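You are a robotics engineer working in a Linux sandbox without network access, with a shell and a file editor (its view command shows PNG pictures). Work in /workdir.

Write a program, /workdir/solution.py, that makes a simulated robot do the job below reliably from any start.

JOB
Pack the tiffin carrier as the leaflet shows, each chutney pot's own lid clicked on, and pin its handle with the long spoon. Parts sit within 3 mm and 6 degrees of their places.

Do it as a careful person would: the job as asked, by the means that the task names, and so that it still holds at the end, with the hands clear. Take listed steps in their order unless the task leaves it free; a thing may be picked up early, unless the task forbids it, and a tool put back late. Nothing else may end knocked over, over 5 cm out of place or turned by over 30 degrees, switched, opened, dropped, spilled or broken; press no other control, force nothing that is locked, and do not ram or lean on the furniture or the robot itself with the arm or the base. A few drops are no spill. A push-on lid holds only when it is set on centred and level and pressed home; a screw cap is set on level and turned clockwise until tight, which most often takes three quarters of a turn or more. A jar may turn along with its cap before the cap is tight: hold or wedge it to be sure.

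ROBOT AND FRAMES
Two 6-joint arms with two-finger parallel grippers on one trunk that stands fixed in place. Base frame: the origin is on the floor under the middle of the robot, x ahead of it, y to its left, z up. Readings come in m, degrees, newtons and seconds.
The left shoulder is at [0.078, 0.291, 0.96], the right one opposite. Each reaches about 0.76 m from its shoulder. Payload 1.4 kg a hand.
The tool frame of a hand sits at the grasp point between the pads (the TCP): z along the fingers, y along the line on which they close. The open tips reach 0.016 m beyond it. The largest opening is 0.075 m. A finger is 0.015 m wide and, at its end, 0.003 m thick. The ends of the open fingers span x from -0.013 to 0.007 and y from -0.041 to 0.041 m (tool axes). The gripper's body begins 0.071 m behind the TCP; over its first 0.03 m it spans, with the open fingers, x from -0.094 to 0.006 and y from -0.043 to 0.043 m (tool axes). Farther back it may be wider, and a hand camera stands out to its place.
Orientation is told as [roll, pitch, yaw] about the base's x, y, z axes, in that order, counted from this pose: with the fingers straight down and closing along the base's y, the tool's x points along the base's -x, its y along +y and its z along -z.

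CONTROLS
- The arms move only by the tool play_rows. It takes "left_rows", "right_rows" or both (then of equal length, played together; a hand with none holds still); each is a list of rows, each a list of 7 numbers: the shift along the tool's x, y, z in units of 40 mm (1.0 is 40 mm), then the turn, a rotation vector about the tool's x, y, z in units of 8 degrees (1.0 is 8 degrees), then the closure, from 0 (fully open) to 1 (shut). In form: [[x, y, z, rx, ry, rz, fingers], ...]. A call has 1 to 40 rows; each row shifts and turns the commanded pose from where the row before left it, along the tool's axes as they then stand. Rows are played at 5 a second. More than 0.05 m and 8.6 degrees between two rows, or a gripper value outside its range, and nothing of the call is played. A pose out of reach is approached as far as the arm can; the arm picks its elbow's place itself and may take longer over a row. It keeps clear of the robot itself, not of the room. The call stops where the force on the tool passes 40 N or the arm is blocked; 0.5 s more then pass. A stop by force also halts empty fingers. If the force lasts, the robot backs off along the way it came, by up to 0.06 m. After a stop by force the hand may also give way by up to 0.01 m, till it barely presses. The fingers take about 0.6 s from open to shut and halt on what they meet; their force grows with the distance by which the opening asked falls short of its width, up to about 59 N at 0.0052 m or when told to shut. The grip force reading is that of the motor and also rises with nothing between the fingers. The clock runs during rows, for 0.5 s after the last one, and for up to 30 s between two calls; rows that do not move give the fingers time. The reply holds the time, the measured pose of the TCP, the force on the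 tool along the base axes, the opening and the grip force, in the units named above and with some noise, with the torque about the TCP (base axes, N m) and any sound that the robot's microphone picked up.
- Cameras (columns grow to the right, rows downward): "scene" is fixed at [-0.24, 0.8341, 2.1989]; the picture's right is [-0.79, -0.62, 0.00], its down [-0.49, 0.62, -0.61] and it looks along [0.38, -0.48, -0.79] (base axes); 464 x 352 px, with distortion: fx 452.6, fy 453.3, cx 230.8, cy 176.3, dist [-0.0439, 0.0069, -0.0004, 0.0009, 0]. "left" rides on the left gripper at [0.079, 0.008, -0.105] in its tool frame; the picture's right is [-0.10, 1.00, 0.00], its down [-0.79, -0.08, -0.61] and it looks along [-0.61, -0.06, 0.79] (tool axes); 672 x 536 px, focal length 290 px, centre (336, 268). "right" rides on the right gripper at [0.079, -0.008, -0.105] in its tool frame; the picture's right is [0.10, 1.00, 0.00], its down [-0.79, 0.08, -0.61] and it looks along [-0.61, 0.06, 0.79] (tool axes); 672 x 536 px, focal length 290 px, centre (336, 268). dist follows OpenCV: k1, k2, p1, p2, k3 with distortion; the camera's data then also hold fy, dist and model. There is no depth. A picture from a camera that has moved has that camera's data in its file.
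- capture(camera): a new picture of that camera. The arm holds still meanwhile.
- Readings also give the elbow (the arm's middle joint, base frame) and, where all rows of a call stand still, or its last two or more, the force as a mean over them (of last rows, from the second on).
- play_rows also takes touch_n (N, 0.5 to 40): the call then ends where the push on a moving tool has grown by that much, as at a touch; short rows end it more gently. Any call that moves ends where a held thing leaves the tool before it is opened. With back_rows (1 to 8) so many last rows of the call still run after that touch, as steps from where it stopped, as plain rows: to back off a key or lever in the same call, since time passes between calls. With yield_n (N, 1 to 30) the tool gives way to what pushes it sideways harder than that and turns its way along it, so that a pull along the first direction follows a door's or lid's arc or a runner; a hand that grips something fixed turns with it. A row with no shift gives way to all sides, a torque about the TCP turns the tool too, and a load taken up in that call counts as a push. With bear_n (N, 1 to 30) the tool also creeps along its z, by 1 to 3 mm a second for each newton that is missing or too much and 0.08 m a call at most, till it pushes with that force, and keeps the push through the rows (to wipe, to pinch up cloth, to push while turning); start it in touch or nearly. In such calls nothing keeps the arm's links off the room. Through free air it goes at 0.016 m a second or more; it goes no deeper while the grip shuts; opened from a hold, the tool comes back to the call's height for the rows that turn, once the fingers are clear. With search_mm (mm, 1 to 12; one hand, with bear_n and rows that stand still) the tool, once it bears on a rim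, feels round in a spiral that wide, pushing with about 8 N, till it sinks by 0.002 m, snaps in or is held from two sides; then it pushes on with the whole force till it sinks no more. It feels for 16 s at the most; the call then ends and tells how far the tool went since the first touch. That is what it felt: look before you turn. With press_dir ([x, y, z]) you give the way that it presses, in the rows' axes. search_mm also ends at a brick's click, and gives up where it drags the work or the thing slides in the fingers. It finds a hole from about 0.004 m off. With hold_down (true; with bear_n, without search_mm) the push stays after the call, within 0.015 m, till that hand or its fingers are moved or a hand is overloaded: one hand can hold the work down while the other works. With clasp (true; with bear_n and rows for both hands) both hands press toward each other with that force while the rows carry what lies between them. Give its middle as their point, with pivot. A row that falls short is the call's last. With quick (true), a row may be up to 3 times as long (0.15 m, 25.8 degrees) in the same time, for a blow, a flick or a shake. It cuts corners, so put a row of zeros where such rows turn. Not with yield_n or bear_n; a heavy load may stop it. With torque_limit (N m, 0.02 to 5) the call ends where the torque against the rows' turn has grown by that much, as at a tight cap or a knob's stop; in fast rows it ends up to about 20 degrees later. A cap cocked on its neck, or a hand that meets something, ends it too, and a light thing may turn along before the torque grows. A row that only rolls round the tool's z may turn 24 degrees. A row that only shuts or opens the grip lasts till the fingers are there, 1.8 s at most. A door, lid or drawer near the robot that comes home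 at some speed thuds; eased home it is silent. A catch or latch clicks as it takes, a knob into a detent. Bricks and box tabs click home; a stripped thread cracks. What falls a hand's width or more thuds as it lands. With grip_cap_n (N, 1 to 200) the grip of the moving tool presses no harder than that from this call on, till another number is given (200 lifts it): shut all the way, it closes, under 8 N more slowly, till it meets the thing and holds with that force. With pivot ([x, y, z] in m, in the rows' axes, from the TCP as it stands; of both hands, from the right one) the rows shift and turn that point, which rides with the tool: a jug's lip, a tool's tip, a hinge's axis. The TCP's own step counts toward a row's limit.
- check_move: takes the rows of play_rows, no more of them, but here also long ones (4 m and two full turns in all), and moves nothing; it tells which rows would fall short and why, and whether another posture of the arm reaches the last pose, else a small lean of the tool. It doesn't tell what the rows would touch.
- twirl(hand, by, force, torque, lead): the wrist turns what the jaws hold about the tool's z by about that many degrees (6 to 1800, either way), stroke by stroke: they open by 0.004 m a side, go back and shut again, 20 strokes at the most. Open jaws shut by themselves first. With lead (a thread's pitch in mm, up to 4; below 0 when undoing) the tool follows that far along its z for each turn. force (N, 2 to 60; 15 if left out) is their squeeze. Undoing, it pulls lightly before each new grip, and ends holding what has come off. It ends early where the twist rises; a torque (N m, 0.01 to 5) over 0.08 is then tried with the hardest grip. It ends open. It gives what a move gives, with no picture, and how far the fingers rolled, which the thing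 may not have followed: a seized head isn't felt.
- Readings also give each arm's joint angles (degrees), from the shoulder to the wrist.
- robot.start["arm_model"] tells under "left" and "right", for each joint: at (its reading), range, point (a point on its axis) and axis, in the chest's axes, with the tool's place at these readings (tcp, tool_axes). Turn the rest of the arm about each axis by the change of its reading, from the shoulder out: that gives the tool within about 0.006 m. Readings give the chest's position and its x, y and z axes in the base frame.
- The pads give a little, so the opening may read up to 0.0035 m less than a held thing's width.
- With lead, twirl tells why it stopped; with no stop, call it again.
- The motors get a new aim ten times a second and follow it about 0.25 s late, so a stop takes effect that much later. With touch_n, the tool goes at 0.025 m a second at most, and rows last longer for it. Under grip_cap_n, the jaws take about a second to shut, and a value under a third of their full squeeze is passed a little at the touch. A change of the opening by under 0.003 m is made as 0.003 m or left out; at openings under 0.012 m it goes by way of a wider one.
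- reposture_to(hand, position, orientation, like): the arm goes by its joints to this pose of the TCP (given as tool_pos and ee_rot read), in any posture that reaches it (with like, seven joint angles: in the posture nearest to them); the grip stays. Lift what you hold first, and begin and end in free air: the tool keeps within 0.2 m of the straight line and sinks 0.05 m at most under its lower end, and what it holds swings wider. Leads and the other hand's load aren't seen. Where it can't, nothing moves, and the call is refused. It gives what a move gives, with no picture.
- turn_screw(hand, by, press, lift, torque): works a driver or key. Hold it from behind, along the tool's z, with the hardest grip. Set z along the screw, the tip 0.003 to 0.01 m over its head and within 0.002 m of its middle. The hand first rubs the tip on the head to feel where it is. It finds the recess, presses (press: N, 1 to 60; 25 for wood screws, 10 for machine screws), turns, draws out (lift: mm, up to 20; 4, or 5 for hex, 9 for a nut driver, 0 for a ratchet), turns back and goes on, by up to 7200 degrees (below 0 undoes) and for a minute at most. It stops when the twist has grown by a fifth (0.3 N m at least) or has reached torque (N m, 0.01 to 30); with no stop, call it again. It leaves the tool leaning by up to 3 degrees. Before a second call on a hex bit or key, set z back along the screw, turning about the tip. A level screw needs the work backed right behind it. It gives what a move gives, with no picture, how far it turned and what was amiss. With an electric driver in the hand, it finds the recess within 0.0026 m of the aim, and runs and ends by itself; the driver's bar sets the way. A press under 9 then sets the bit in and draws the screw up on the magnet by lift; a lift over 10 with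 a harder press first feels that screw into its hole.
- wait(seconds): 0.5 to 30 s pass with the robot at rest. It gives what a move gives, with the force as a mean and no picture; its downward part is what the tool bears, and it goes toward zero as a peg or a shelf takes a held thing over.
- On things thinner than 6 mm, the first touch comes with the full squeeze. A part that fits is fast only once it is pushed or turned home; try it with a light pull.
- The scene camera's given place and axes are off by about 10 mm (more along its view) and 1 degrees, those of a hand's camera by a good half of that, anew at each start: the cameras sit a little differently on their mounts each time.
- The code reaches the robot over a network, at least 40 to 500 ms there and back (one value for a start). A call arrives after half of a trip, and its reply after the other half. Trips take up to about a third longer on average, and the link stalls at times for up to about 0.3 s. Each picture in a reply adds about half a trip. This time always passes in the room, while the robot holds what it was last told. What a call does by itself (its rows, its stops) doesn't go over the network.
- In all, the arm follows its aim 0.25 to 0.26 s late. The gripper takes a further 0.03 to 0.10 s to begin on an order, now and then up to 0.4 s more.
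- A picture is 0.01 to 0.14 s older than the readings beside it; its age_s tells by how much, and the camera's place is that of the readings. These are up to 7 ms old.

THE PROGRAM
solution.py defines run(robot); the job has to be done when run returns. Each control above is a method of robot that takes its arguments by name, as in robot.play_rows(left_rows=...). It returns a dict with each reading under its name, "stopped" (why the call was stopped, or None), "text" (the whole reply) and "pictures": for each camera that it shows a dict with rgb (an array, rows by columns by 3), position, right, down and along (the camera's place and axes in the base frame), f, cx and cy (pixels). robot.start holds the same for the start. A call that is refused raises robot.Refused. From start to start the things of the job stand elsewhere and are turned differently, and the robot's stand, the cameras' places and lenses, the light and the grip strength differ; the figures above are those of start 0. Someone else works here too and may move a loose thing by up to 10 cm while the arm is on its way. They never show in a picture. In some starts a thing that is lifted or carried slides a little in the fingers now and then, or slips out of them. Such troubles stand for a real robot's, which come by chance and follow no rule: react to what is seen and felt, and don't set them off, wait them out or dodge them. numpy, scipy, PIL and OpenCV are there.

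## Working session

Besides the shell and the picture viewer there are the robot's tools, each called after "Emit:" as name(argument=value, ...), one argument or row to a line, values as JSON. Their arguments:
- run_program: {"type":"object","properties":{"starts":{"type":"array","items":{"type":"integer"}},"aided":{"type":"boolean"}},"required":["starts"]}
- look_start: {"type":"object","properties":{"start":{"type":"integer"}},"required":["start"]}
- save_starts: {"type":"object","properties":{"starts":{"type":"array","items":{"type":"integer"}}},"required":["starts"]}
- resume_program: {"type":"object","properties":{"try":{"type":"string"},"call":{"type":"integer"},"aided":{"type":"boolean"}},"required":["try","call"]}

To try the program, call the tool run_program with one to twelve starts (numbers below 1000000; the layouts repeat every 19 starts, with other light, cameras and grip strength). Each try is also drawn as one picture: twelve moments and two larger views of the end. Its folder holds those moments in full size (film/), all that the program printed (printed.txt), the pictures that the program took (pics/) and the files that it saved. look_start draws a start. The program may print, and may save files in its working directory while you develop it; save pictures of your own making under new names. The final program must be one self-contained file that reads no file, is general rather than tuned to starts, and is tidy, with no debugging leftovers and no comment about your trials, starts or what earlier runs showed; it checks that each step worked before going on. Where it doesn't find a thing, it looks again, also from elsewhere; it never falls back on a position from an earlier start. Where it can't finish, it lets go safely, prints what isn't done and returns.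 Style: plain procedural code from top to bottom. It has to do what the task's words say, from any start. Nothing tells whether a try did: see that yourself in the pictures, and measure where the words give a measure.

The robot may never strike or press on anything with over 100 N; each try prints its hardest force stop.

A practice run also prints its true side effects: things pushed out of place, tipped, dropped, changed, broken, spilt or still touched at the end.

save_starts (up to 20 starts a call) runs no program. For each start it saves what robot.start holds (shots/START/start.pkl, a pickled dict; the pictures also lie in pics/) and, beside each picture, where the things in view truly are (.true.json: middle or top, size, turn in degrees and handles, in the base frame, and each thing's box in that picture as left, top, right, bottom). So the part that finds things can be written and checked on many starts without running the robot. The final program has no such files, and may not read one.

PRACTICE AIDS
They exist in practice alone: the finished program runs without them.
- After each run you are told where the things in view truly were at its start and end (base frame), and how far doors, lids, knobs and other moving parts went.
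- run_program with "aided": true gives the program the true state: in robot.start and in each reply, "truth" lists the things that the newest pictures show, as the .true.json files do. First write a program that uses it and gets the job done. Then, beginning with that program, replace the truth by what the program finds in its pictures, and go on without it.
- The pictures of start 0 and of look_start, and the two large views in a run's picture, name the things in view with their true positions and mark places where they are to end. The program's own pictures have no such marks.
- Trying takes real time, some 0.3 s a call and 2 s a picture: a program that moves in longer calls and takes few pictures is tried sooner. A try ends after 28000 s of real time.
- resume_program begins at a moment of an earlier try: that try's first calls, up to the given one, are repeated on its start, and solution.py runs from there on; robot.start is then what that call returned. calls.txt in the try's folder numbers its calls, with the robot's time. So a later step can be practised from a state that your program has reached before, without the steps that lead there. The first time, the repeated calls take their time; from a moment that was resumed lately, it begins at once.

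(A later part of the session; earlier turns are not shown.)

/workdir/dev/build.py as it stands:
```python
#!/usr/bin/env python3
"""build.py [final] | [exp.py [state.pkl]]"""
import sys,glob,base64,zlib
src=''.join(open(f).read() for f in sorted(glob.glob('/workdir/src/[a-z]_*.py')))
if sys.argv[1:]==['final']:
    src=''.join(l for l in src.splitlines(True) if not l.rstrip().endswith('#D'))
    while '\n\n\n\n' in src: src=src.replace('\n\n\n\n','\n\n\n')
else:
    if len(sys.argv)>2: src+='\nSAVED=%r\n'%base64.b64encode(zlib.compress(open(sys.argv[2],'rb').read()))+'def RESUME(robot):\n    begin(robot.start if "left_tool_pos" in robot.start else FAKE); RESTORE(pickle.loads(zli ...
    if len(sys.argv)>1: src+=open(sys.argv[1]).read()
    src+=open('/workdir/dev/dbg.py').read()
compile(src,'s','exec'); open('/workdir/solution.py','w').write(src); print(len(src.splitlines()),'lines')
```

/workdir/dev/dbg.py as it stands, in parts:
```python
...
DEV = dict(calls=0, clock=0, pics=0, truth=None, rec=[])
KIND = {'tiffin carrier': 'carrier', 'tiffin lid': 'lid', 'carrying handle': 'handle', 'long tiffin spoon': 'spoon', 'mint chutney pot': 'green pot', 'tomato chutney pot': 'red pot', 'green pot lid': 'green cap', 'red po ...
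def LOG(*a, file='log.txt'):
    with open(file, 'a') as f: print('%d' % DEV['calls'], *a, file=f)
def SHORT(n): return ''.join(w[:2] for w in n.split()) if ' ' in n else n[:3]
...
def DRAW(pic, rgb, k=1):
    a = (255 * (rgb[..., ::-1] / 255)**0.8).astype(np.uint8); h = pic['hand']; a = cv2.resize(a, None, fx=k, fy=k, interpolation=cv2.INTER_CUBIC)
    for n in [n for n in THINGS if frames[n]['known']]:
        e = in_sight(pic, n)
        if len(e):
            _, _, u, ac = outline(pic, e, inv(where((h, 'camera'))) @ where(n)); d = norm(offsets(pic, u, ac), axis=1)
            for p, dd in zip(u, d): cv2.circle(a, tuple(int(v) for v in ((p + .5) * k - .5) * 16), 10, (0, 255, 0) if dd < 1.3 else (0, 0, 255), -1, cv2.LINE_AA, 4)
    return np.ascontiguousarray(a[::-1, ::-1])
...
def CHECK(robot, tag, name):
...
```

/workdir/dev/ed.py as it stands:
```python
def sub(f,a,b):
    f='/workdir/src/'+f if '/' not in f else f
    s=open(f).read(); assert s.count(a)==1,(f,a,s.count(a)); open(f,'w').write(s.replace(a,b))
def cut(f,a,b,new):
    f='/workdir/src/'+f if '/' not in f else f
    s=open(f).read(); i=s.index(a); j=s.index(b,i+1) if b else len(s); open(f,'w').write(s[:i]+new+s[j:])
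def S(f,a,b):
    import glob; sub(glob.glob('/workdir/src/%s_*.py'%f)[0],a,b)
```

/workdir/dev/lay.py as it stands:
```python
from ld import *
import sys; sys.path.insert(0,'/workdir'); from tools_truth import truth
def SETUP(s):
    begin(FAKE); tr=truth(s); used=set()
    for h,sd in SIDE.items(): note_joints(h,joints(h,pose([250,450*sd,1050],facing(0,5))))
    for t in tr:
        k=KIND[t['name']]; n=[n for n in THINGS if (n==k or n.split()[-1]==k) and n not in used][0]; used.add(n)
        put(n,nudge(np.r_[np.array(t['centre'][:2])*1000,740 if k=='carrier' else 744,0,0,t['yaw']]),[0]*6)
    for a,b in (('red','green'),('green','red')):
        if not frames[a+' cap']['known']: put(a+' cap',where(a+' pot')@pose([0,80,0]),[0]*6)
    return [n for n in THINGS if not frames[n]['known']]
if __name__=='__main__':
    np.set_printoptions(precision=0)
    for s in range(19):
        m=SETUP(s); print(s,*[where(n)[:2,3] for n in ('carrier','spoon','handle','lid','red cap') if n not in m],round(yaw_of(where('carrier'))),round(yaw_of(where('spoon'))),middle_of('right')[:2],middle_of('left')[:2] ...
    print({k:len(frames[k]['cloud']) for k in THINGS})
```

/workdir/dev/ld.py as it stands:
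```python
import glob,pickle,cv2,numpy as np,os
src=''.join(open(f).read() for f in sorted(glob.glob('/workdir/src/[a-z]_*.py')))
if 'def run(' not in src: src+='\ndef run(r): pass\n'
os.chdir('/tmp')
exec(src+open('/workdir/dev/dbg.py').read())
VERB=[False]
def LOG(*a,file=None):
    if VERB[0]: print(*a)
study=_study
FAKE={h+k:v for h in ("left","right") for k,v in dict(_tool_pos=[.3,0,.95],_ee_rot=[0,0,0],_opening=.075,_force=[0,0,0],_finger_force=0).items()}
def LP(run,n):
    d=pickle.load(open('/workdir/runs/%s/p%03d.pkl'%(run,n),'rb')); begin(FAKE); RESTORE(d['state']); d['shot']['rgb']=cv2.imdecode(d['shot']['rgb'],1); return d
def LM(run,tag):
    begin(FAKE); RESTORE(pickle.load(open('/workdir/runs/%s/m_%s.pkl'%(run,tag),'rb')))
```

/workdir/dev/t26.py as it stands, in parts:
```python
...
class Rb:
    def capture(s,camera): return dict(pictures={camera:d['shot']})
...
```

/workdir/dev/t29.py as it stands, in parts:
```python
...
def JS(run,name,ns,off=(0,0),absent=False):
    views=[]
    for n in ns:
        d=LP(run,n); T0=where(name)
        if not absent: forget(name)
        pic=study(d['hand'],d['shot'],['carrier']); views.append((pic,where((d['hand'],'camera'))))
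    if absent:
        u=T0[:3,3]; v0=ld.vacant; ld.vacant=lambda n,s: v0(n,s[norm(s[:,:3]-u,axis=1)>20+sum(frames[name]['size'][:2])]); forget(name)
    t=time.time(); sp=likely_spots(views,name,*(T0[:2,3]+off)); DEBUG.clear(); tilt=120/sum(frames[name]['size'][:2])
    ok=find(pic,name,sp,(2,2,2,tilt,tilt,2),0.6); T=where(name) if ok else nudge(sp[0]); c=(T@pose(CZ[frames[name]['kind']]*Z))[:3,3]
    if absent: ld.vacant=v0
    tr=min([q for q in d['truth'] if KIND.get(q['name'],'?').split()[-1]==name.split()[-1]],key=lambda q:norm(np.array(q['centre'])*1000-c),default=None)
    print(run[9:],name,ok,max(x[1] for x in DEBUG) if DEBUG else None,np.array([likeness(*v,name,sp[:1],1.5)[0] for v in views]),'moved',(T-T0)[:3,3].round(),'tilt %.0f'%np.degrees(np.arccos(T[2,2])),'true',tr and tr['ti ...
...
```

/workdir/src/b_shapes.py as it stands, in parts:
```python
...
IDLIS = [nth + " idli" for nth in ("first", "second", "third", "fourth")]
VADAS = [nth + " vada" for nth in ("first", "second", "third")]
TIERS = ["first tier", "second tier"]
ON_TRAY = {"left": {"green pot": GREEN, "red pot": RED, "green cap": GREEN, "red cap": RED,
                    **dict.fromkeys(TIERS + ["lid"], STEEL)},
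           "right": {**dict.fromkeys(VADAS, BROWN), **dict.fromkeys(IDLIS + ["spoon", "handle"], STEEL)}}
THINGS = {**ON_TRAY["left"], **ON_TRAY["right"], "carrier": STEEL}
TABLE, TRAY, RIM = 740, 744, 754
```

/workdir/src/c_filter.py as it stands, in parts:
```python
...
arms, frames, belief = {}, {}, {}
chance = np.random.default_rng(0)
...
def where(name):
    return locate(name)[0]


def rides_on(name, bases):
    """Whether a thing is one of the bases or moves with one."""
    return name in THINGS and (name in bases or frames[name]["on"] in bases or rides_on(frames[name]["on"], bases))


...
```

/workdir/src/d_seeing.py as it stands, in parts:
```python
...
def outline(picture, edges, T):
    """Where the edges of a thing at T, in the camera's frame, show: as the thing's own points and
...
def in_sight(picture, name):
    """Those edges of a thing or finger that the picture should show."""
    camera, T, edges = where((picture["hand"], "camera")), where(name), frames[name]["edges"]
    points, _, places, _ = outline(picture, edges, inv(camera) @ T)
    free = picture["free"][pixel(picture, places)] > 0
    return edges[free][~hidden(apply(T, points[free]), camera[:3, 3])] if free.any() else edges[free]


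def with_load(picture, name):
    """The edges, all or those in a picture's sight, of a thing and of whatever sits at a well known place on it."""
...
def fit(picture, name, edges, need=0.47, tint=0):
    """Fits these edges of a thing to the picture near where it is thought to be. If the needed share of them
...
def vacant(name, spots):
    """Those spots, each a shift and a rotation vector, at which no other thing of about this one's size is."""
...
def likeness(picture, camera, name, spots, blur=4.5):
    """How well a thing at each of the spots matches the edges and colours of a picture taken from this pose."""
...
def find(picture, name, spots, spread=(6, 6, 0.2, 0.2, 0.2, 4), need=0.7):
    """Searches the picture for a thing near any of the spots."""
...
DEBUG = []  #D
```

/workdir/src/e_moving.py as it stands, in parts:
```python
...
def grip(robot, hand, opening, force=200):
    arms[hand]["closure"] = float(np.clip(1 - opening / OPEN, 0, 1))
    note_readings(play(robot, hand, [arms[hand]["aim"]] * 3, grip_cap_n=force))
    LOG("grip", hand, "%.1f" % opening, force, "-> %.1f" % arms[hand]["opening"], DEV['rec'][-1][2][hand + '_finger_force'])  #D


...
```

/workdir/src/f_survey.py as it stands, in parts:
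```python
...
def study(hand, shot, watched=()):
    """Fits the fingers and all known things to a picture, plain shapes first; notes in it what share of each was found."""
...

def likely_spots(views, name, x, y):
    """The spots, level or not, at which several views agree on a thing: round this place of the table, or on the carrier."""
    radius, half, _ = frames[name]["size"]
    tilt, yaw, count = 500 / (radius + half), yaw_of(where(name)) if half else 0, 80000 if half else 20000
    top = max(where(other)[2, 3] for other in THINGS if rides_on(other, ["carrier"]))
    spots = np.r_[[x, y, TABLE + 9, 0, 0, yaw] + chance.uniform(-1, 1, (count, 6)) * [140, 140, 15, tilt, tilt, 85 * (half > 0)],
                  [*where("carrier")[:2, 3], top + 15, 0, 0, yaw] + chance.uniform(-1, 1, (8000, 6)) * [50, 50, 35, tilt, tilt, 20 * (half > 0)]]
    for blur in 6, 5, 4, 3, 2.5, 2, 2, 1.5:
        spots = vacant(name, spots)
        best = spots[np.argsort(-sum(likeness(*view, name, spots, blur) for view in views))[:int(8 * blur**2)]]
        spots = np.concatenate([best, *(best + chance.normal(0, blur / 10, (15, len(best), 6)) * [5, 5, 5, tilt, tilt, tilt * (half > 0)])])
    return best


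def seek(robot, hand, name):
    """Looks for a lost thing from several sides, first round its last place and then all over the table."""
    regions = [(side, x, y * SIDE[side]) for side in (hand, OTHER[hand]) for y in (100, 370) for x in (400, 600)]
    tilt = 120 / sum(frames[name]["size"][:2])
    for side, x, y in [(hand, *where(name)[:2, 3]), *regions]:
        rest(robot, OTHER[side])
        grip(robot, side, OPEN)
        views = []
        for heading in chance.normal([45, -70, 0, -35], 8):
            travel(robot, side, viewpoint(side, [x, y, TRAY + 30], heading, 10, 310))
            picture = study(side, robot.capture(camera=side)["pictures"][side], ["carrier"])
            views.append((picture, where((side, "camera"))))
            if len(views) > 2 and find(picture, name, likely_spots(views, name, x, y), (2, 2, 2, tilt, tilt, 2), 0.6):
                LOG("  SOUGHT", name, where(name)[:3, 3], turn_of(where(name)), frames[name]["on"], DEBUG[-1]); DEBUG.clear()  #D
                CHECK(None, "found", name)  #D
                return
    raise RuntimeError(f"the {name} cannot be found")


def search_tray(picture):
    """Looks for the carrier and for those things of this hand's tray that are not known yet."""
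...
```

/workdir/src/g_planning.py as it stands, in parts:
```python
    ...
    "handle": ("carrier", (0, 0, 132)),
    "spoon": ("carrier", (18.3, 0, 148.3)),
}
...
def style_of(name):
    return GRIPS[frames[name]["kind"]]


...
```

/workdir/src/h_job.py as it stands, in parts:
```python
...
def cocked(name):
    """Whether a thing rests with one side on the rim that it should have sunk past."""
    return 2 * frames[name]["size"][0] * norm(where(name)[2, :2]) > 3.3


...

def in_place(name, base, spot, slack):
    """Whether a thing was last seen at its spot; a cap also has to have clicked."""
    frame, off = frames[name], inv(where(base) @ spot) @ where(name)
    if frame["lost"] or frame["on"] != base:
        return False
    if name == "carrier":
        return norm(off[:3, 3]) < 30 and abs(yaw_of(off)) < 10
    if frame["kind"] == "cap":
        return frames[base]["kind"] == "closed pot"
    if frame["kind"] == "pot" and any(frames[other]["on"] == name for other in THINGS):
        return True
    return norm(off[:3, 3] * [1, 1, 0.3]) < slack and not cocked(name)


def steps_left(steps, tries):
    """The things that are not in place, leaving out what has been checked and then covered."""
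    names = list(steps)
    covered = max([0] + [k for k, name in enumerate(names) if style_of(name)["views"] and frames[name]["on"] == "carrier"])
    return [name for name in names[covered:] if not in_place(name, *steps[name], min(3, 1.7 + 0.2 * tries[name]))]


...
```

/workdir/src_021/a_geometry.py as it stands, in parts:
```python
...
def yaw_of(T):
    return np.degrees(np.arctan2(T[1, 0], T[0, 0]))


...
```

```bash
cd /workdir/dev; cat > t30.py <<'EOF'
from t29 import *
g=np.random.default_rng(1)
for run in sys.argv[2:]:
    for name in ['first idli','second vada','spoon','handle','red pot','green cap','first tier','lid','carrier']:
        ns=[22,24,21] if name in ON_TRAY['right'] else [31,33,30] if name!='carrier' else [26,27,35]
        JS(run,name,ns,g.uniform(-60,60,2),sys.argv[1]=='absent')
EOF
(python3 t30.py present 021_start40 021_start49 021_start53 > /tmp/d1.txt 2>&1 & python3 t30.py absent 021_start40 021_start49 021_start53 > /tmp/d2.txt 2>&1; wait); cat /tmp/d1.txt; echo; cut -c1-100 /tmp/d2.txt
```

```text
40 first idli True 0.88 [0.95 0.89 0.95] moved [ 0.  0. -0.] tilt 2 true 0 1.3s
40 second vada True 0.81 [0.87 0.88 0.75] moved [ 0. -0. -1.] tilt 1 true 0 1.4s
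40 spoon True 0.92 [0.74 0.81 0.93] moved [-1. -0.  0.] tilt 3 true 0 3.7s
40 handle True 0.79 [0.45 0.4  0.62] moved [-0. -1.  0.] tilt 1 true 0 4.2s
40 red pot True 0.86 [0.8  0.53 0.77] moved [ 0.  0. -0.] tilt 0 true 0 1.4s
40 green cap True 0.84 [0.63 0.74 0.85] moved [-0.  0. -0.] tilt 2 true 0 1.2s
40 first tier True 0.7 [0.58 0.24 0.4 ] moved [ 0.  1. -0.] tilt 1 true 0 1.8s
40 lid True 0.86 [0.38 0.61 0.39] moved [ 0. -1.  0.] tilt 1 true 0 1.6s
40 carrier True 0.57 [0.62 0.61 0.21] moved [-12.   7.   1.] tilt 1 true 0 5.1s
49 first idli True 0.87 [0.93 0.86 0.92] moved [ 1.  0. -0.] tilt 3 true 0 1.4s
49 second vada True 0.83 [0.86 0.88 0.83] moved [-0. -0. -0.] tilt 1 true 0 1.3s
49 spoon True 0.94 [0.79 0.83 0.93] moved [-0. -0. -1.] tilt 3 true 0 3.8s
49 handle True 0.8 [0.46 0.45 0.48] moved [ 1. -0. -1.] tilt 1 true 0 4.6s
49 red pot True 0.85 [0.84 0.51 0.72] moved [ 1. -0. -1.] tilt 0 true 0 1.6s
49 green cap True 0.8 [0.61 0.89 0.81] moved [ 1. -0. -1.] tilt 1 true 0 1.4s
49 first tier True 0.72 [0.64 0.26 0.58] moved [-0.  0. -0.] tilt 1 true 0 1.7s
49 lid True 0.9 [0.45 0.66 0.5 ] moved [-0. -1.  0.] tilt 0 true 0 1.6s
49 carrier True 0.67 [0.65 0.53 0.5 ] moved [ 0. -0. -1.] tilt 0 true 0 5.5s
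53 first idli True 0.88 [0.91 0.58 0.9 ] moved [ 1.  1. -1.] tilt 1 true 0 1.3s
53 second vada True 0.84 [0.86 0.86 0.87] moved [ 0. -0. -1.] tilt 1 true 0 1.2s
53 spoon True 0.9 [0.76 0.78 0.92] moved [-2.  1.  0.] tilt 9 true 0 3.9s
53 handle True 0.81 [0.43 0.48 0.64] moved [ 1. -0.  0.] tilt 0 true 0 4.8s
53 red pot True 0.88 [0.79 0.58 0.76] moved [-0. -0.  1.] tilt 0 true 0 1.6s
53 green cap True 0.83 [0.68 0.78 0.82] moved [-0.  0. -1.] tilt 2 true 0 1.4s
53 first tier True 0.71 [0.54 0.29 0.42] moved [ 0. -0. -0.] tilt 0 true 0 1.7s
53 lid True 0.89 [0.47 0.64 0.46] moved [ 0. -0.  0.] tilt 0 true 0 1.3s
53 carrier True 0.74 [0.58 0.57 0.55] moved [ 0. -0. -1.] tilt 0 true 0 4.9s

40 first idli True 0.64 [0.6  0.26 0.71] moved [-8. 70. 16.] tilt 10 true 0 1.2s
40 second vada True 0.66 [0.63 0.16 0.53] moved [-15. -92.  15.] tilt 10 true 0 1.3s
40 spoon False 0.46 [0.35 0.41 0.42] moved [120. 139.   3.] tilt 3 true 0 1.8s
40 handle False 0.23 [0.3  0.26 0.15] moved [-58. 130.  16.] tilt 7 true 0 3.2s
40 red pot True 0.62 [0.41 0.09 0.36] moved [69. -6. 16.] tilt 41 true 0 1.3s
40 green cap False 0.53 [0.51 0.52 0.44] moved [-82.   2.  17.] tilt 20 true 0 1.1s
40 first tier False 0.21 [0.12 0.38 0.16] moved [115. -20.  30.] tilt 6 true 0 1.4s
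40 lid False 0.35 [0.28 0.1  0.35] moved [ 20. 137.  32.] tilt 22 true 0 1.3s
40 carrier False 0.31 [0.3  0.23 0.06] moved [ 83. -60.  -4.] tilt 8 true 0 3.1s
49 first idli True 0.65 [0.7  0.29 0.68] moved [-5. 78. 18.] tilt 30 true 0 1.2s
49 second vada True 0.65 [0.65 0.19 0.52] moved [-12. -89.  17.] tilt 9 true 0 1.2s
49 spoon False 0.47 [0.44 0.39 0.49] moved [149. 155.  -7.] tilt 2 true 0 2.1s
49 handle False 0.24 [0.26 0.25 0.27] moved [-46. 140.   8.] tilt 4 true 0 3.4s
49 red pot True 0.61 [0.5  0.03 0.24] moved [68. -4. 16.] tilt 52 true 0 1.4s
49 green cap False 0.58 [0.52 0.48 0.43] moved [-82.  -2.  17.] tilt 17 true 0 1.3s
49 first tier False 0.44 [0.23 0.37 0.27] moved [140. -13.  18.] tilt 4 true 0 1.3s
49 lid False 0.58 [0.55 0.29 0.61] moved [  7. 156.  35.] tilt 3 true 0 1.1s
49 carrier False 0.26 [0.2  0.36 0.14] moved [ 59. -85.  26.] tilt 7 true 0 3.3s
53 first idli True 0.71 [0.44 0.63 0.72] moved [  2. -76.  14.] tilt 62 true 0 1.3s
53 second vada True 0.64 [0.54 0.24 0.55] moved [-13.  89.  15.] tilt 11 true 0 1.3s
53 spoon False 0.55 [0.34 0.4  0.52] moved [118. 149.   1.] tilt 9 true 0 1.9s
53 handle False 0.22 [0.22 0.3  0.2 ] moved [-43. 115.  10.] tilt 6 true 0 2.9s
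53 red pot False 0.56 [0.41 0.08 0.35] moved [70. -3. 16.] tilt 43 true 0 1.4s
53 green cap False 0.53 [0.5  0.52 0.44] moved [-83.  -1.  19.] tilt 15 true 0 1.3s
53 first tier False 0.52 [0.13 0.18 0.4 ] moved [ 138. -339.  -25.] tilt 17 true 0 1.6s
53 lid False 0.52 [0.56 0.27 0.42] moved [  9. 159.  35.] tilt 3 true 0 1.1s
53 carrier False 0.21 [0.23 0.26 0.22] moved [111. -51.  24.] tilt 7 true 0 3.3s
```

```bash
cd /workdir/dev; cat > /tmp/e6.py <<'EOF'
import sys; sys.path.insert(0,'/workdir/dev')
from ed import *
S('f','''def likely_spots(''','''def searching_view(robot, hand):
    """A picture in which the known things have lost their colour along their outlines, and the pose it was taken from."""
    picture = study(hand, robot.capture(camera=hand)["pictures"][hand], ["carrier"])
    camera = where((hand, "camera"))
    for name, share in picture["shares"].items():
        if share and share > 0.47 and not frames[name]["lost"]:
            for place, across in zip(*outline(picture, in_sight(picture, name), inv(camera) @ where(name))[2:]):
                cv2.circle(picture["tint"], np.int32(place - 2 * across + 0.5), 3, 0, -1)
    return picture, camera


def likely_spots(''')
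S('f','''            picture = study(side, robot.capture(camera=side)["pictures"][side], ["carrier"])
            views.append((picture, where((side, "camera"))))
            if len(views) > 2 and find(picture, name,''','''            views.append(searching_view(robot, side))
            if len(views) > 2 and find(views[-1][0], name,''')
sub('/workdir/dev/t29.py',"pic=study(d['hand'],d['shot'],['carrier']); views.append((pic,where((d['hand'],'camera'))))","Rb=type('R',(),dict(capture=lambda camera: dict(pictures={camera:d['shot']}))); views.append(searching_view(Rb,d['hand'])); pic=views[-1][0]")
EOF
python3 /tmp/e6.py; (python3 t30.py present 021_start42 021_start55  > /tmp/d1.txt 2>&1 & python3 t30.py absent 021_start40 021_start49 021_start53 > /tmp/d2.txt 2>&1; wait); cat /tmp/d1.txt; echo; cut -c1-80 /tmp/d2.txt;python3 t29.py 021_start39 "second vada" 146,147,148; python3 t29.py 021_start39 "second vada" 155,156,157
```

```text
42 first idli True 0.88 [0.95 0.92 0.92] moved [0. 0. 0.] tilt 1 true 0 1.3s
42 second vada True 0.74 [0.86 0.84 0.38] moved [ 2. -0. -2.] tilt 3 true 0 1.2s
42 spoon True 0.91 [0.71 0.74 0.85] moved [ 1. -1.  0.] tilt 2 true 0 3.4s
42 handle True 0.81 [0.49 0.35 0.59] moved [ 1. -0. -1.] tilt 2 true 0 4.4s
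42 red pot True 0.91 [0.79 0.66 0.77] moved [ 0. -0.  0.] tilt 0 true 0 1.6s
42 green cap True 0.85 [0.72 0.53 0.89] moved [-0. -0.  0.] tilt 1 true 0 1.3s
42 first tier True 0.81 [0.39 0.56 0.48] moved [ 1.  0. -0.] tilt 0 true 0 1.7s
42 lid True 0.89 [0.43 0.59 0.48] moved [-0. -0.  0.] tilt 0 true 0 1.5s
42 carrier True 0.76 [0.62 0.61 0.62] moved [-0.  0. -0.] tilt 0 true 0 5.5s
55 first idli True 0.88 [0.95 0.64 0.92] moved [ 1.  1. -1.] tilt 2 true 0 1.3s
55 second vada True 0.82 [0.87 0.86 0.65] moved [ 0. -0. -0.] tilt 1 true 0 1.5s
55 spoon True 0.93 [0.72 0.78 0.95] moved [ 0. -0. -0.] tilt 1 true 0 3.9s
55 handle True 0.82 [0.42 0.44 0.5 ] moved [ 1. -0. -0.] tilt 1 true 0 4.8s
55 red pot True 0.89 [0.78 0.59 0.78] moved [ 0. -0.  0.] tilt 0 true 0 1.7s
55 green cap True 0.85 [0.73 0.66 0.85] moved [ 0. -0. -0.] tilt 1 true 0 1.4s
55 first tier True 0.75 [0.56 0.3  0.54] moved [ 1.  0. -1.] tilt 0 true 0 1.6s
55 lid True 0.9 [0.41 0.64 0.44] moved [-0. -0.  0.] tilt 0 true 0 1.3s
55 carrier True 0.69 [0.56 0.53 0.37] moved [-0. -2.  1.] tilt 0 true 0 4.2s

40 first idli True 0.8 [0.35 0.45 0.73] moved [-69. -84.   0.] tilt 77 true 0 1.
40 second vada False 0.47 [0.33 0.21 0.32] moved [-20. -90.  14.] tilt 50 true 0
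40 spoon False 0.47 [0.35 0.25 0.48] moved [ 99. 146.   6.] tilt 7 true 0 1.7s
40 handle False 0.2 [0.28 0.27 0.15] moved [-56. 130.  16.] tilt 1 true 0 3.0s
40 red pot False 0.5 [0.22 0.06 0.34] moved [ 36. -12. -22.] tilt 62 true 0 1.4s
40 green cap False 0.42 [0.33 0.33 0.35] moved [-83.  -4.  21.] tilt 28 true 0 1
40 first tier False 0.37 [0.18 0.07 0.31] moved [ 120. -374.  -17.] tilt 21 true
40 lid False 0.27 [0.23 0.23 0.25] moved [ 183. -187.  -12.] tilt 3 true 0 1.4s
40 carrier False 0.3 [0.21 0.27 0.12] moved [ 97. -59.  -1.] tilt 7 true 0 3.2s
49 first idli True 0.71 [0.3  0.64 0.68] moved [-72. -64.  17.] tilt 78 true 0 1
49 second vada False 0.38 [0.22 0.39 0.33] moved [-14. -99.  16.] tilt 42 true 0
49 spoon False 0.47 [0.44 0.37 0.49] moved [146. 155.  -7.] tilt 2 true 0 2.1s
49 handle False 0.26 [0.28 0.22 0.29] moved [-43. 140.   6.] tilt 3 true 0 3.5s
49 red pot False 0.32 [0.37 0.03 0.14] moved [ 41.   8. -16.] tilt 78 true 0 1.5
49 green cap False 0.0 [0.31 0.33 0.34] moved [-81.  -7.  19.] tilt 25 true 0 1.
49 first tier False 0.0 [0.14 0.25 0.16] moved [135.  -5.  21.] tilt 6 true 0 1.
49 lid False 0.52 [0.31 0.26 0.34] moved [  4. 152.  29.] tilt 8 true 0 1.1s
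49 carrier False 0.2 [0.21 0.32 0.18] moved [153. -92.  30.] tilt 10 true 0 3.4s
53 first idli True 0.71 [0.27 0.42 0.75] moved [ -75. -139.   24.] tilt 79 true 
53 second vada False 0.49 [0.49 0.22 0.38] moved [-17.  87.  15.] tilt 49 true 0
53 spoon False 0.54 [0.49 0.29 0.55] moved [123. 154.  -7.] tilt 1 true 0 1.7s
53 handle False 0.22 [0.23 0.23 0.2 ] moved [-44. 115.   6.] tilt 12 true 0 2.9s
53 red pot False 0.0 [0.2  0.07 0.27] moved [ 37. -12. -18.] tilt 71 true 0 1.4s
53 green cap False 0.48 [0.32 0.33 0.37] moved [-83.  14.  17.] tilt 35 true 0 1
53 first tier True 0.67 [0.14 0.15 0.38] moved [ 178. -302.   41.] tilt 33 true 
53 lid False 0.44 [0.37 0.16 0.31] moved [  6. 166.  24.] tilt 5 true 0 1.1s
53 carrier False 0.25 [0.29 0.22 0.22] moved [112. -60.  36.] tilt 15 true 0 3.1
39 second vada True 0.8 [0.82 0.81 0.85] moved [-4.  0.  8.] tilt 30 true 27 1.2s
39 second vada True 0.65 [0.84 0.81 0.63] moved [-16.   2.   8.] tilt 45 true 40 1.3s
```

```bash
cd /workdir/dev; cat > /tmp/e7.py <<'EOF'
import sys; sys.path.insert(0,'/workdir/dev')
from ed import *
cut('f_survey.py','def likely_spots(','def seek(','''def likely_spots(views, name, x, y):
    """The spots, level or not, at which several views agree on a thing: round this place of the table, or on the carrier."""
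    radius, half, _ = frames[name]["size"]
    tilt, (yaw, swing, count) = 500 / (radius + half), (yaw_of(where(name)), 85, 80000) if half else (0, 0, 20000)
    top = max(where(other)[2, 3] for other in THINGS if rides_on(other, ["carrier"]))
    boxes = [((x, y, TABLE + 9), (140, 140, 15), count), ((*where("carrier")[:2, 3], top + 15), (50, 50, 35), count // 3)]
    spots = np.concatenate([[*middle, 0, 0, yaw] + chance.uniform(-1, 1, (n, 6)) * [*size, tilt, tilt, swing] for middle, size, n in boxes])
    for blur in 6, 5, 4, 3, 2.5, 2, 2, 1.5:
        spots = vacant(name, spots[norm(spots[:, 3:5], axis=1) < 2.7 * tilt])
        scores = np.mean([likeness(*view, name, spots, blur) for view in views], 0)
        best = spots[np.argsort(-scores)[:int(8 * blur**2)]]
        spots = np.concatenate([best, *(best + chance.normal(0, blur / 10, (15, len(best), 6)) * [5, 5, 5, tilt, tilt, swing / 15])])
    return best[:20 if scores.max() > 0.33 else 0]


''')
EOF
python3 /tmp/e7.py; (python3 t30.py present 021_start41 021_start45  > /tmp/d1.txt 2>&1 & python3 t30.py absent 021_start40 021_start49 021_start53 > /tmp/d2.txt 2>&1; wait); cut -c1-90 /tmp/d1.txt; echo; grep -v False /tmp/d2.txt | cut -c1-80
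```

```text
41 first idli True 0.88 [0.78 0.63 0.93] moved [-0. -0.  1.] tilt 0 true 0 1.3s
41 second vada True 0.83 [0.87 0.84 0.87] moved [ 1. -0. -2.] tilt 1 true 0 1.2s
41 spoon True 0.92 [0.68 0.75 0.92] moved [-0.  0. -0.] tilt 1 true 0 4.2s
41 handle True 0.83 [0.45 0.43 0.54] moved [ 0. -0. -0.] tilt 1 true 0 5.2s
41 red pot True 0.9 [0.78 0.66 0.86] moved [-0.  0.  1.] tilt 0 true 0 1.5s
41 green cap True 0.87 [0.66 0.72 0.88] moved [ 1.  0. -2.] tilt 1 true 0 1.3s
41 first tier True 0.79 [0.55 0.28 0.38] moved [ 0.  1. -1.] tilt 0 true 0 1.7s
41 lid True 0.87 [0.35 0.63 0.39] moved [ 0. -0. -0.] tilt 0 true 0 1.5s
41 carrier True 0.79 [0.52 0.6  0.65] moved [ 0.  0. -0.] tilt 0 true 0 6.3s
45 first idli True 0.87 [0.91 0.96 0.93] moved [0. 0. 0.] tilt 1 true 0 1.3s
45 second vada True 0.83 [0.9  0.86 0.86] moved [ 0. -0. -1.] tilt 1 true 0 1.2s
45 spoon True 0.92 [0.74 0.8  0.92] moved [-1.  0. -0.] tilt 5 true 0 4.0s
45 handle True 0.81 [0.42 0.44 0.48] moved [-0.  0.  0.] tilt 0 true 0 5.3s
45 red pot True 0.88 [0.82 0.43 0.73] moved [-1.  0.  1.] tilt 0 true 0 1.6s
45 green cap True 0.83 [0.72 0.82 0.87] moved [ 0. -0. -0.] tilt 1 true 0 1.3s
45 first tier True 0.75 [0.53 0.3  0.46] moved [ 0.  0. -0.] tilt 0 true 0 1.5s
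45 lid True 0.89 [0.43 0.59 0.46] moved [-0. -0. -0.] tilt 0 true 0 1.3s
45 carrier True 0.76 [0.58 0.6  0.6 ] moved [ 0. -0. -0.] tilt 0 true 0 5.8s

Traceback (most recent call last):
  File "/workdir/dev/t30.py", line 6, in <module>
    JS(run,name,ns,g.uniform(-60,60,2),sys.argv[1]=='absent')
    ~~^^^^^^^^^^^^^^^^^^^^^^^^^^^^^^^^^^^^^^^^^^^^^^^^^^^^^^^
  File "/workdir/dev/t29.py", line 13, in JS
    ok=find(pic,name,sp,(2,2,2,tilt,tilt,2),0.6); T=where(name) if ok else nudge
                                                                                
IndexError: index 0 is out of bounds for axis 0 with size 0
```

```bash
cd /workdir/dev; cat > /tmp/e8.py <<'EOF'
import sys; sys.path.insert(0,'/workdir/dev')
from ed import *
sub('/workdir/dev/t29.py',"    ok=find(pic","    if not len(sp):\n        if absent: ld.vacant=v0\n        return print(run[9:],name,False,'none')\n    ok=find(pic")
S('g','(18.3, 0, 148.3)','(17.8, 0, 148.3)')
S('h','''    return [name for name in names[covered:] if not in_place(name, *steps[name], min(3, 1.7 + 0.2 * tries[name]))]
''','''    return [name for name in names[covered:] if not in_place(name, *steps[name], tries[name])]
''')
S('h','''def in_place(name, base, spot, slack):
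    """Whether a thing was last seen at its spot; a cap also has to have clicked."""''','''def in_place(name, base, spot, tries):
    """Whether a thing was last seen at its spot, with a margin that shrinks from try to try. A cap has to have clicked."""''')
S('h','''    return norm(off[:3, 3] * [1, 1, 0.3]) < slack and not cocked(name)
''','''    slack = (2.3 if frame["kind"] in ("tier", "lid", "handle") else 1.35) + 0.2 * tries
    return norm(off[:3, 3] * [1, 1, 0.3]) < min(3, slack) and not cocked(name)
''')
EOF
python3 /tmp/e8.py; cat > x4.py <<'EOF'

# experiment: forced drops
DROP = {}
_drive, _place, _in_place = drive, place, in_place
def place(robot, hand, base, spot):
    DROP['now'] = DROP.pop(arms[hand]['holds'], None) if base else None
    try: return _place(robot, hand, base, spot)
    finally: DROP['now'] = None
def drive(robot, hand, path, free=True, push=0):
    if DROP.get('now') and arms[hand]['holds']:
        _drive(robot, hand, path[:max(2, int(len(path) * DROP['now']))], False); name = arms[hand]['holds']; DROP['now'] = None
        LOG('MISHAP forced drop', name, (where(name)[:3, 3] - [0, 0, 740]).round(), 'rel', (inv(where('carrier')) @ where(name))[:2, 3].round())
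        grip(robot, hand, style_of(name)['width'] + 6); CHECK(robot, 'dropped', name)
        LOG('MISHAP lies', [(t['centre'], t['tilt']) for t in DEV['truth'] if KIND.get(t['name'], '?').split()[-1] == name.split()[-1] and (t['tilt'] > 3 or norm(np.array(t['centre'][:2]) * 1000 - where(name)[:2, 3]) < 45)])
        raise RuntimeError('dropped')
    return _drive(robot, hand, path, free, push)
def in_place(name, base, spot, tries):
    return _in_place(name, base, spot, tries) and not (name in (IDLIS[3], VADAS[2]) and tries == 1)
_run0 = run
def run(robot):
    g = np.random.default_rng(int(abs(sum(robot.start['left_tool_pos']) * 1e4 + robot.start['right_tool_pos'][1] * 1e6)))
    for name in [g.choice(IDLIS[:3]), g.choice(VADAS[:2]), g.choice([TIERS[1], 'green pot', 'green cap', 'lid', 'lid']), g.choice(['handle', 'spoon', 'spoon'])]: DROP[str(name)] = g.uniform(0.05, 1)
    print(DROP); _run0(robot)
EOF
python3 build.py x4.py; (python3 t30.py absent 021_start40 021_start49 021_start53 > /tmp/d2.txt 2>&1 & python3 dry.py 3 > /tmp/d1.txt; wait); cat /tmp/d1.txt; grep -v False /tmp/d2.txt | cut -c1-80; grep -l "search_tray\|survey" t*.py
```

```text
1527 lines
3 [] (136, 'right', 'fore', 'j4', 'spoon') (131, 'first idli') {'car': 70, 'idl': 195, 'tie': 235, 'pot': 153, 'cap': 185, 'vad': 199, 'lid': 198, 'han': 211, 'spo': 148} -89 [5, 5, 5, 5] 3178 83s
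53 first idli True 0.75 [0.47 0.23 0.67] moved [87. 42. 15.] tilt 59 true 0 1.3s
```

```bash
cd /workdir/dev; cat > t31.py <<'EOF'
from ld import *
import sys,time
# t31.py runs : first-picture search of both trays vs. the later state
for run in sorted(sum([glob.glob('/workdir/runs/%s_*'%r) for r in sys.argv[1:]],[])):
    run=run.split('/')[-1]; out=[]
    for n in 1,10:
        d=LP(run,n); was={k for k in THINGS if frames[k]['known']}; search_tray(study(d['hand'],d['shot']))
        for k in [*ON_TRAY[d['hand']],'carrier']:
            if k in was: continue
            if not frames[k]['known']: out.append('-'+SHORT(k)); continue
            e=min([norm(np.array(q['centre'][:2])*1000-where(k)[:2,3]) for q in d['truth'] if KIND.get(q['name'],'?').split()[-1]==k.split()[-1]],default=999)
            if e>35: out.append('%s:%d'%(SHORT(k),e))
    print(run,out,flush=True)
EOF
(python3 t31.py 021 > /tmp/d1.txt 2>&1 & python3 t31.py 020 > /tmp/d2.txt 2>&1; wait); cat /tmp/d1.txt /tmp/d2.txt
```

```text
021_start39 ['-thva', '-reca']
021_start40 ['-repo']
021_start41 ['reca:80']
021_start42 ['-repo', 'reca:89']
021_start43 ['-repo']
021_start45 ['reca:73']
021_start48 ['-thva', 'reca:76']
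021_start49 ['spo:292', '-repo', '-reca']
021_start50 ['-thva', 'reca:72']
021_start51 ['-thva', 'grca:40', 'reca:36', 'seti:42']
021_start53 ['-spo', '-grca', 'reca:81']
021_start55 ['-grpo', '-reca']
020_start19 []
020_start25 ['-repo', 'reca:79']
020_start27 ['-thva', 'reca:35']
020_start28 []
020_start33 ['reca:45']
020_start34 ['-grpo', '-grca', 'reca:69']
020_start35 ['-reca']
020_start37 ['-car', 'reca:85']
```

```bash
cd /workdir/dev; cat > /tmp/t.py <<'EOF'
import sys; sys.path.insert(0,'/workdir/dev')
from ld import *
for n in (2,3,4,5): 
    LP('021_start49',n); print(n,frames['spoon']['known'] and where('spoon')[:3,3], where('carrier')[:3,3])
d=LP('021_start49',1); pic=study(d['hand'],d['shot']); search_tray(pic); print(where('spoon')[:3,3],[x for x in DEBUG if x[0]=='spoon'])
cv2.imwrite('/workdir/v/a.png',DRAW(pic,d['shot']['rgb']))
for run in ('021_start41','021_start42','021_start45'):
    d=LP(run,10); search_tray(study(d['hand'],d['shot'])); a=where('red cap')[:2,3]; LM(run,'surveyed'); print(a,where('red cap')[:2,3])
EOF
python3 /tmp/t.py
```

```text
2 [ 382.68 -284.49  744.  ] [514.16 -21.28 740.  ]
3 [ 382.32 -283.38  744.01] [516.56 -21.17 740.  ]
4 [ 382.12 -282.66  744.  ] [518.17 -20.93 739.99]
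5 [ 382.01 -282.65  744.06] [518.87 -21.45 739.94]
[ 673.88 -314.41  744.  ] [('spoon', 0.62, 0.8, 16), ('spoon', 0.73, 0.7, 11), ('spoon', 0.65, 0.6, 16), ('spoon', 0.48, 0.9, 16), ('spoon', 0.56, 2.4, 15), ('spoon', 0.69, 3.2, 15), ('spoon', 0.87, 0.7, 11), ('spoon', 0.7, 2.3, 11), ('spoon', 0.87, 0.7, 11)]
[640.41 218.29] [641.86 217.73]
[614.13 143.44] [621.58 156.75]
[593.41 221.37] [595.05 221.61]
```

View /workdir/v/a.png

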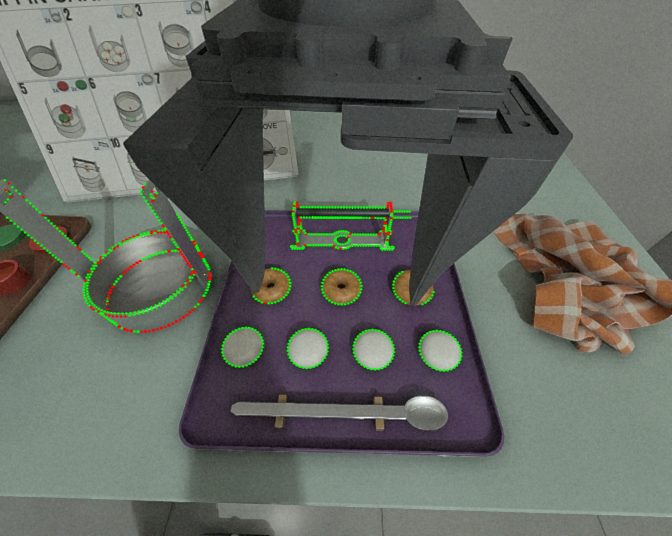

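```bash
cd /workdir/dev; cat > /tmp/e9.py <<'EOF'
import sys; sys.path.insert(0,'/workdir/dev')
from ed import *
S('d','''    need, best = 0.55 if len(frame["edges"]) > 300 else need, None
''','''    plain = len(frame["edges"]) < 300
    need, best = need + 0.08 * (name == "spoon") if plain else 0.55, None
''')
S('d','''        share = fit(picture, name, with_load(picture, name), need=2, tint=0.4) or 0
''','''        edges = with_load(picture, name)
        share = (fit(picture, name, edges, need=2, tint=0.4) or 0) * min(1, (1.25 if plain else 3) * len(edges) / len(frame["edges"]))
''')
S('d','''"""Searches the picture for a thing near any of the spots."""''','''"""Searches the picture for a thing near any of the spots. Of a plain shape, more has to show."""''')
EOF
python3 /tmp/e9.py; (python3 t31.py 021 > /tmp/d1.txt 2>&1 & python3 t31.py 020 019 > /tmp/d2.txt 2>&1; wait); cat /tmp/d1.txt /tmp/d2.txt | sed "s/'reca:[0-9]*'//" | tr '\n' ' '; python3 build.py x4.py
```

```text
021_start39 ['-thva', '-repo', '-reca'] 021_start40 ['-seva', '-thva', '-repo', '-reca'] 021_start41 ['-thva', ] 021_start42 ['-seva', '-thva', '-repo', '-reca'] 021_start43 ['-repo', '-reca'] 021_start45 ['-han', ] 021_start48 ['-thva', ] 021_start49 ['-seva', '-thva', '-repo', '-reca'] 021_start50 ['-thva', ] 021_start51 ['-thva', ] 021_start53 ['-grca', ] 021_start55 ['-han', '-repo', '-reca'] 019_start1 ['-seva', '-thva', '-repo', '-reca'] 019_start12 ['-thva', ] 019_start14 ['-han', '-grca', '-reca'] 019_start15 ['-han', '-grca', ] 019_start18 ['-thva', ] 019_start3 ['-thva', ] 019_start4 ['-seva', '-thva', '-repo', '-reca'] 019_start9 ['-han', '-car', ] 020_start19 ['-thva', '-repo'] 020_start25 ['-repo', '-reca'] 020_start27 ['-thva', ] 020_start28 ['-han'] 020_start33 ['-han', '-grca', '-reca']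 020_start34 ['-spo', '-grca', ] 020_start35 ['-han', '-repo', '-reca'] 020_start37 ['-thva', '-grpo', '-grca', ] 1529 lines
```

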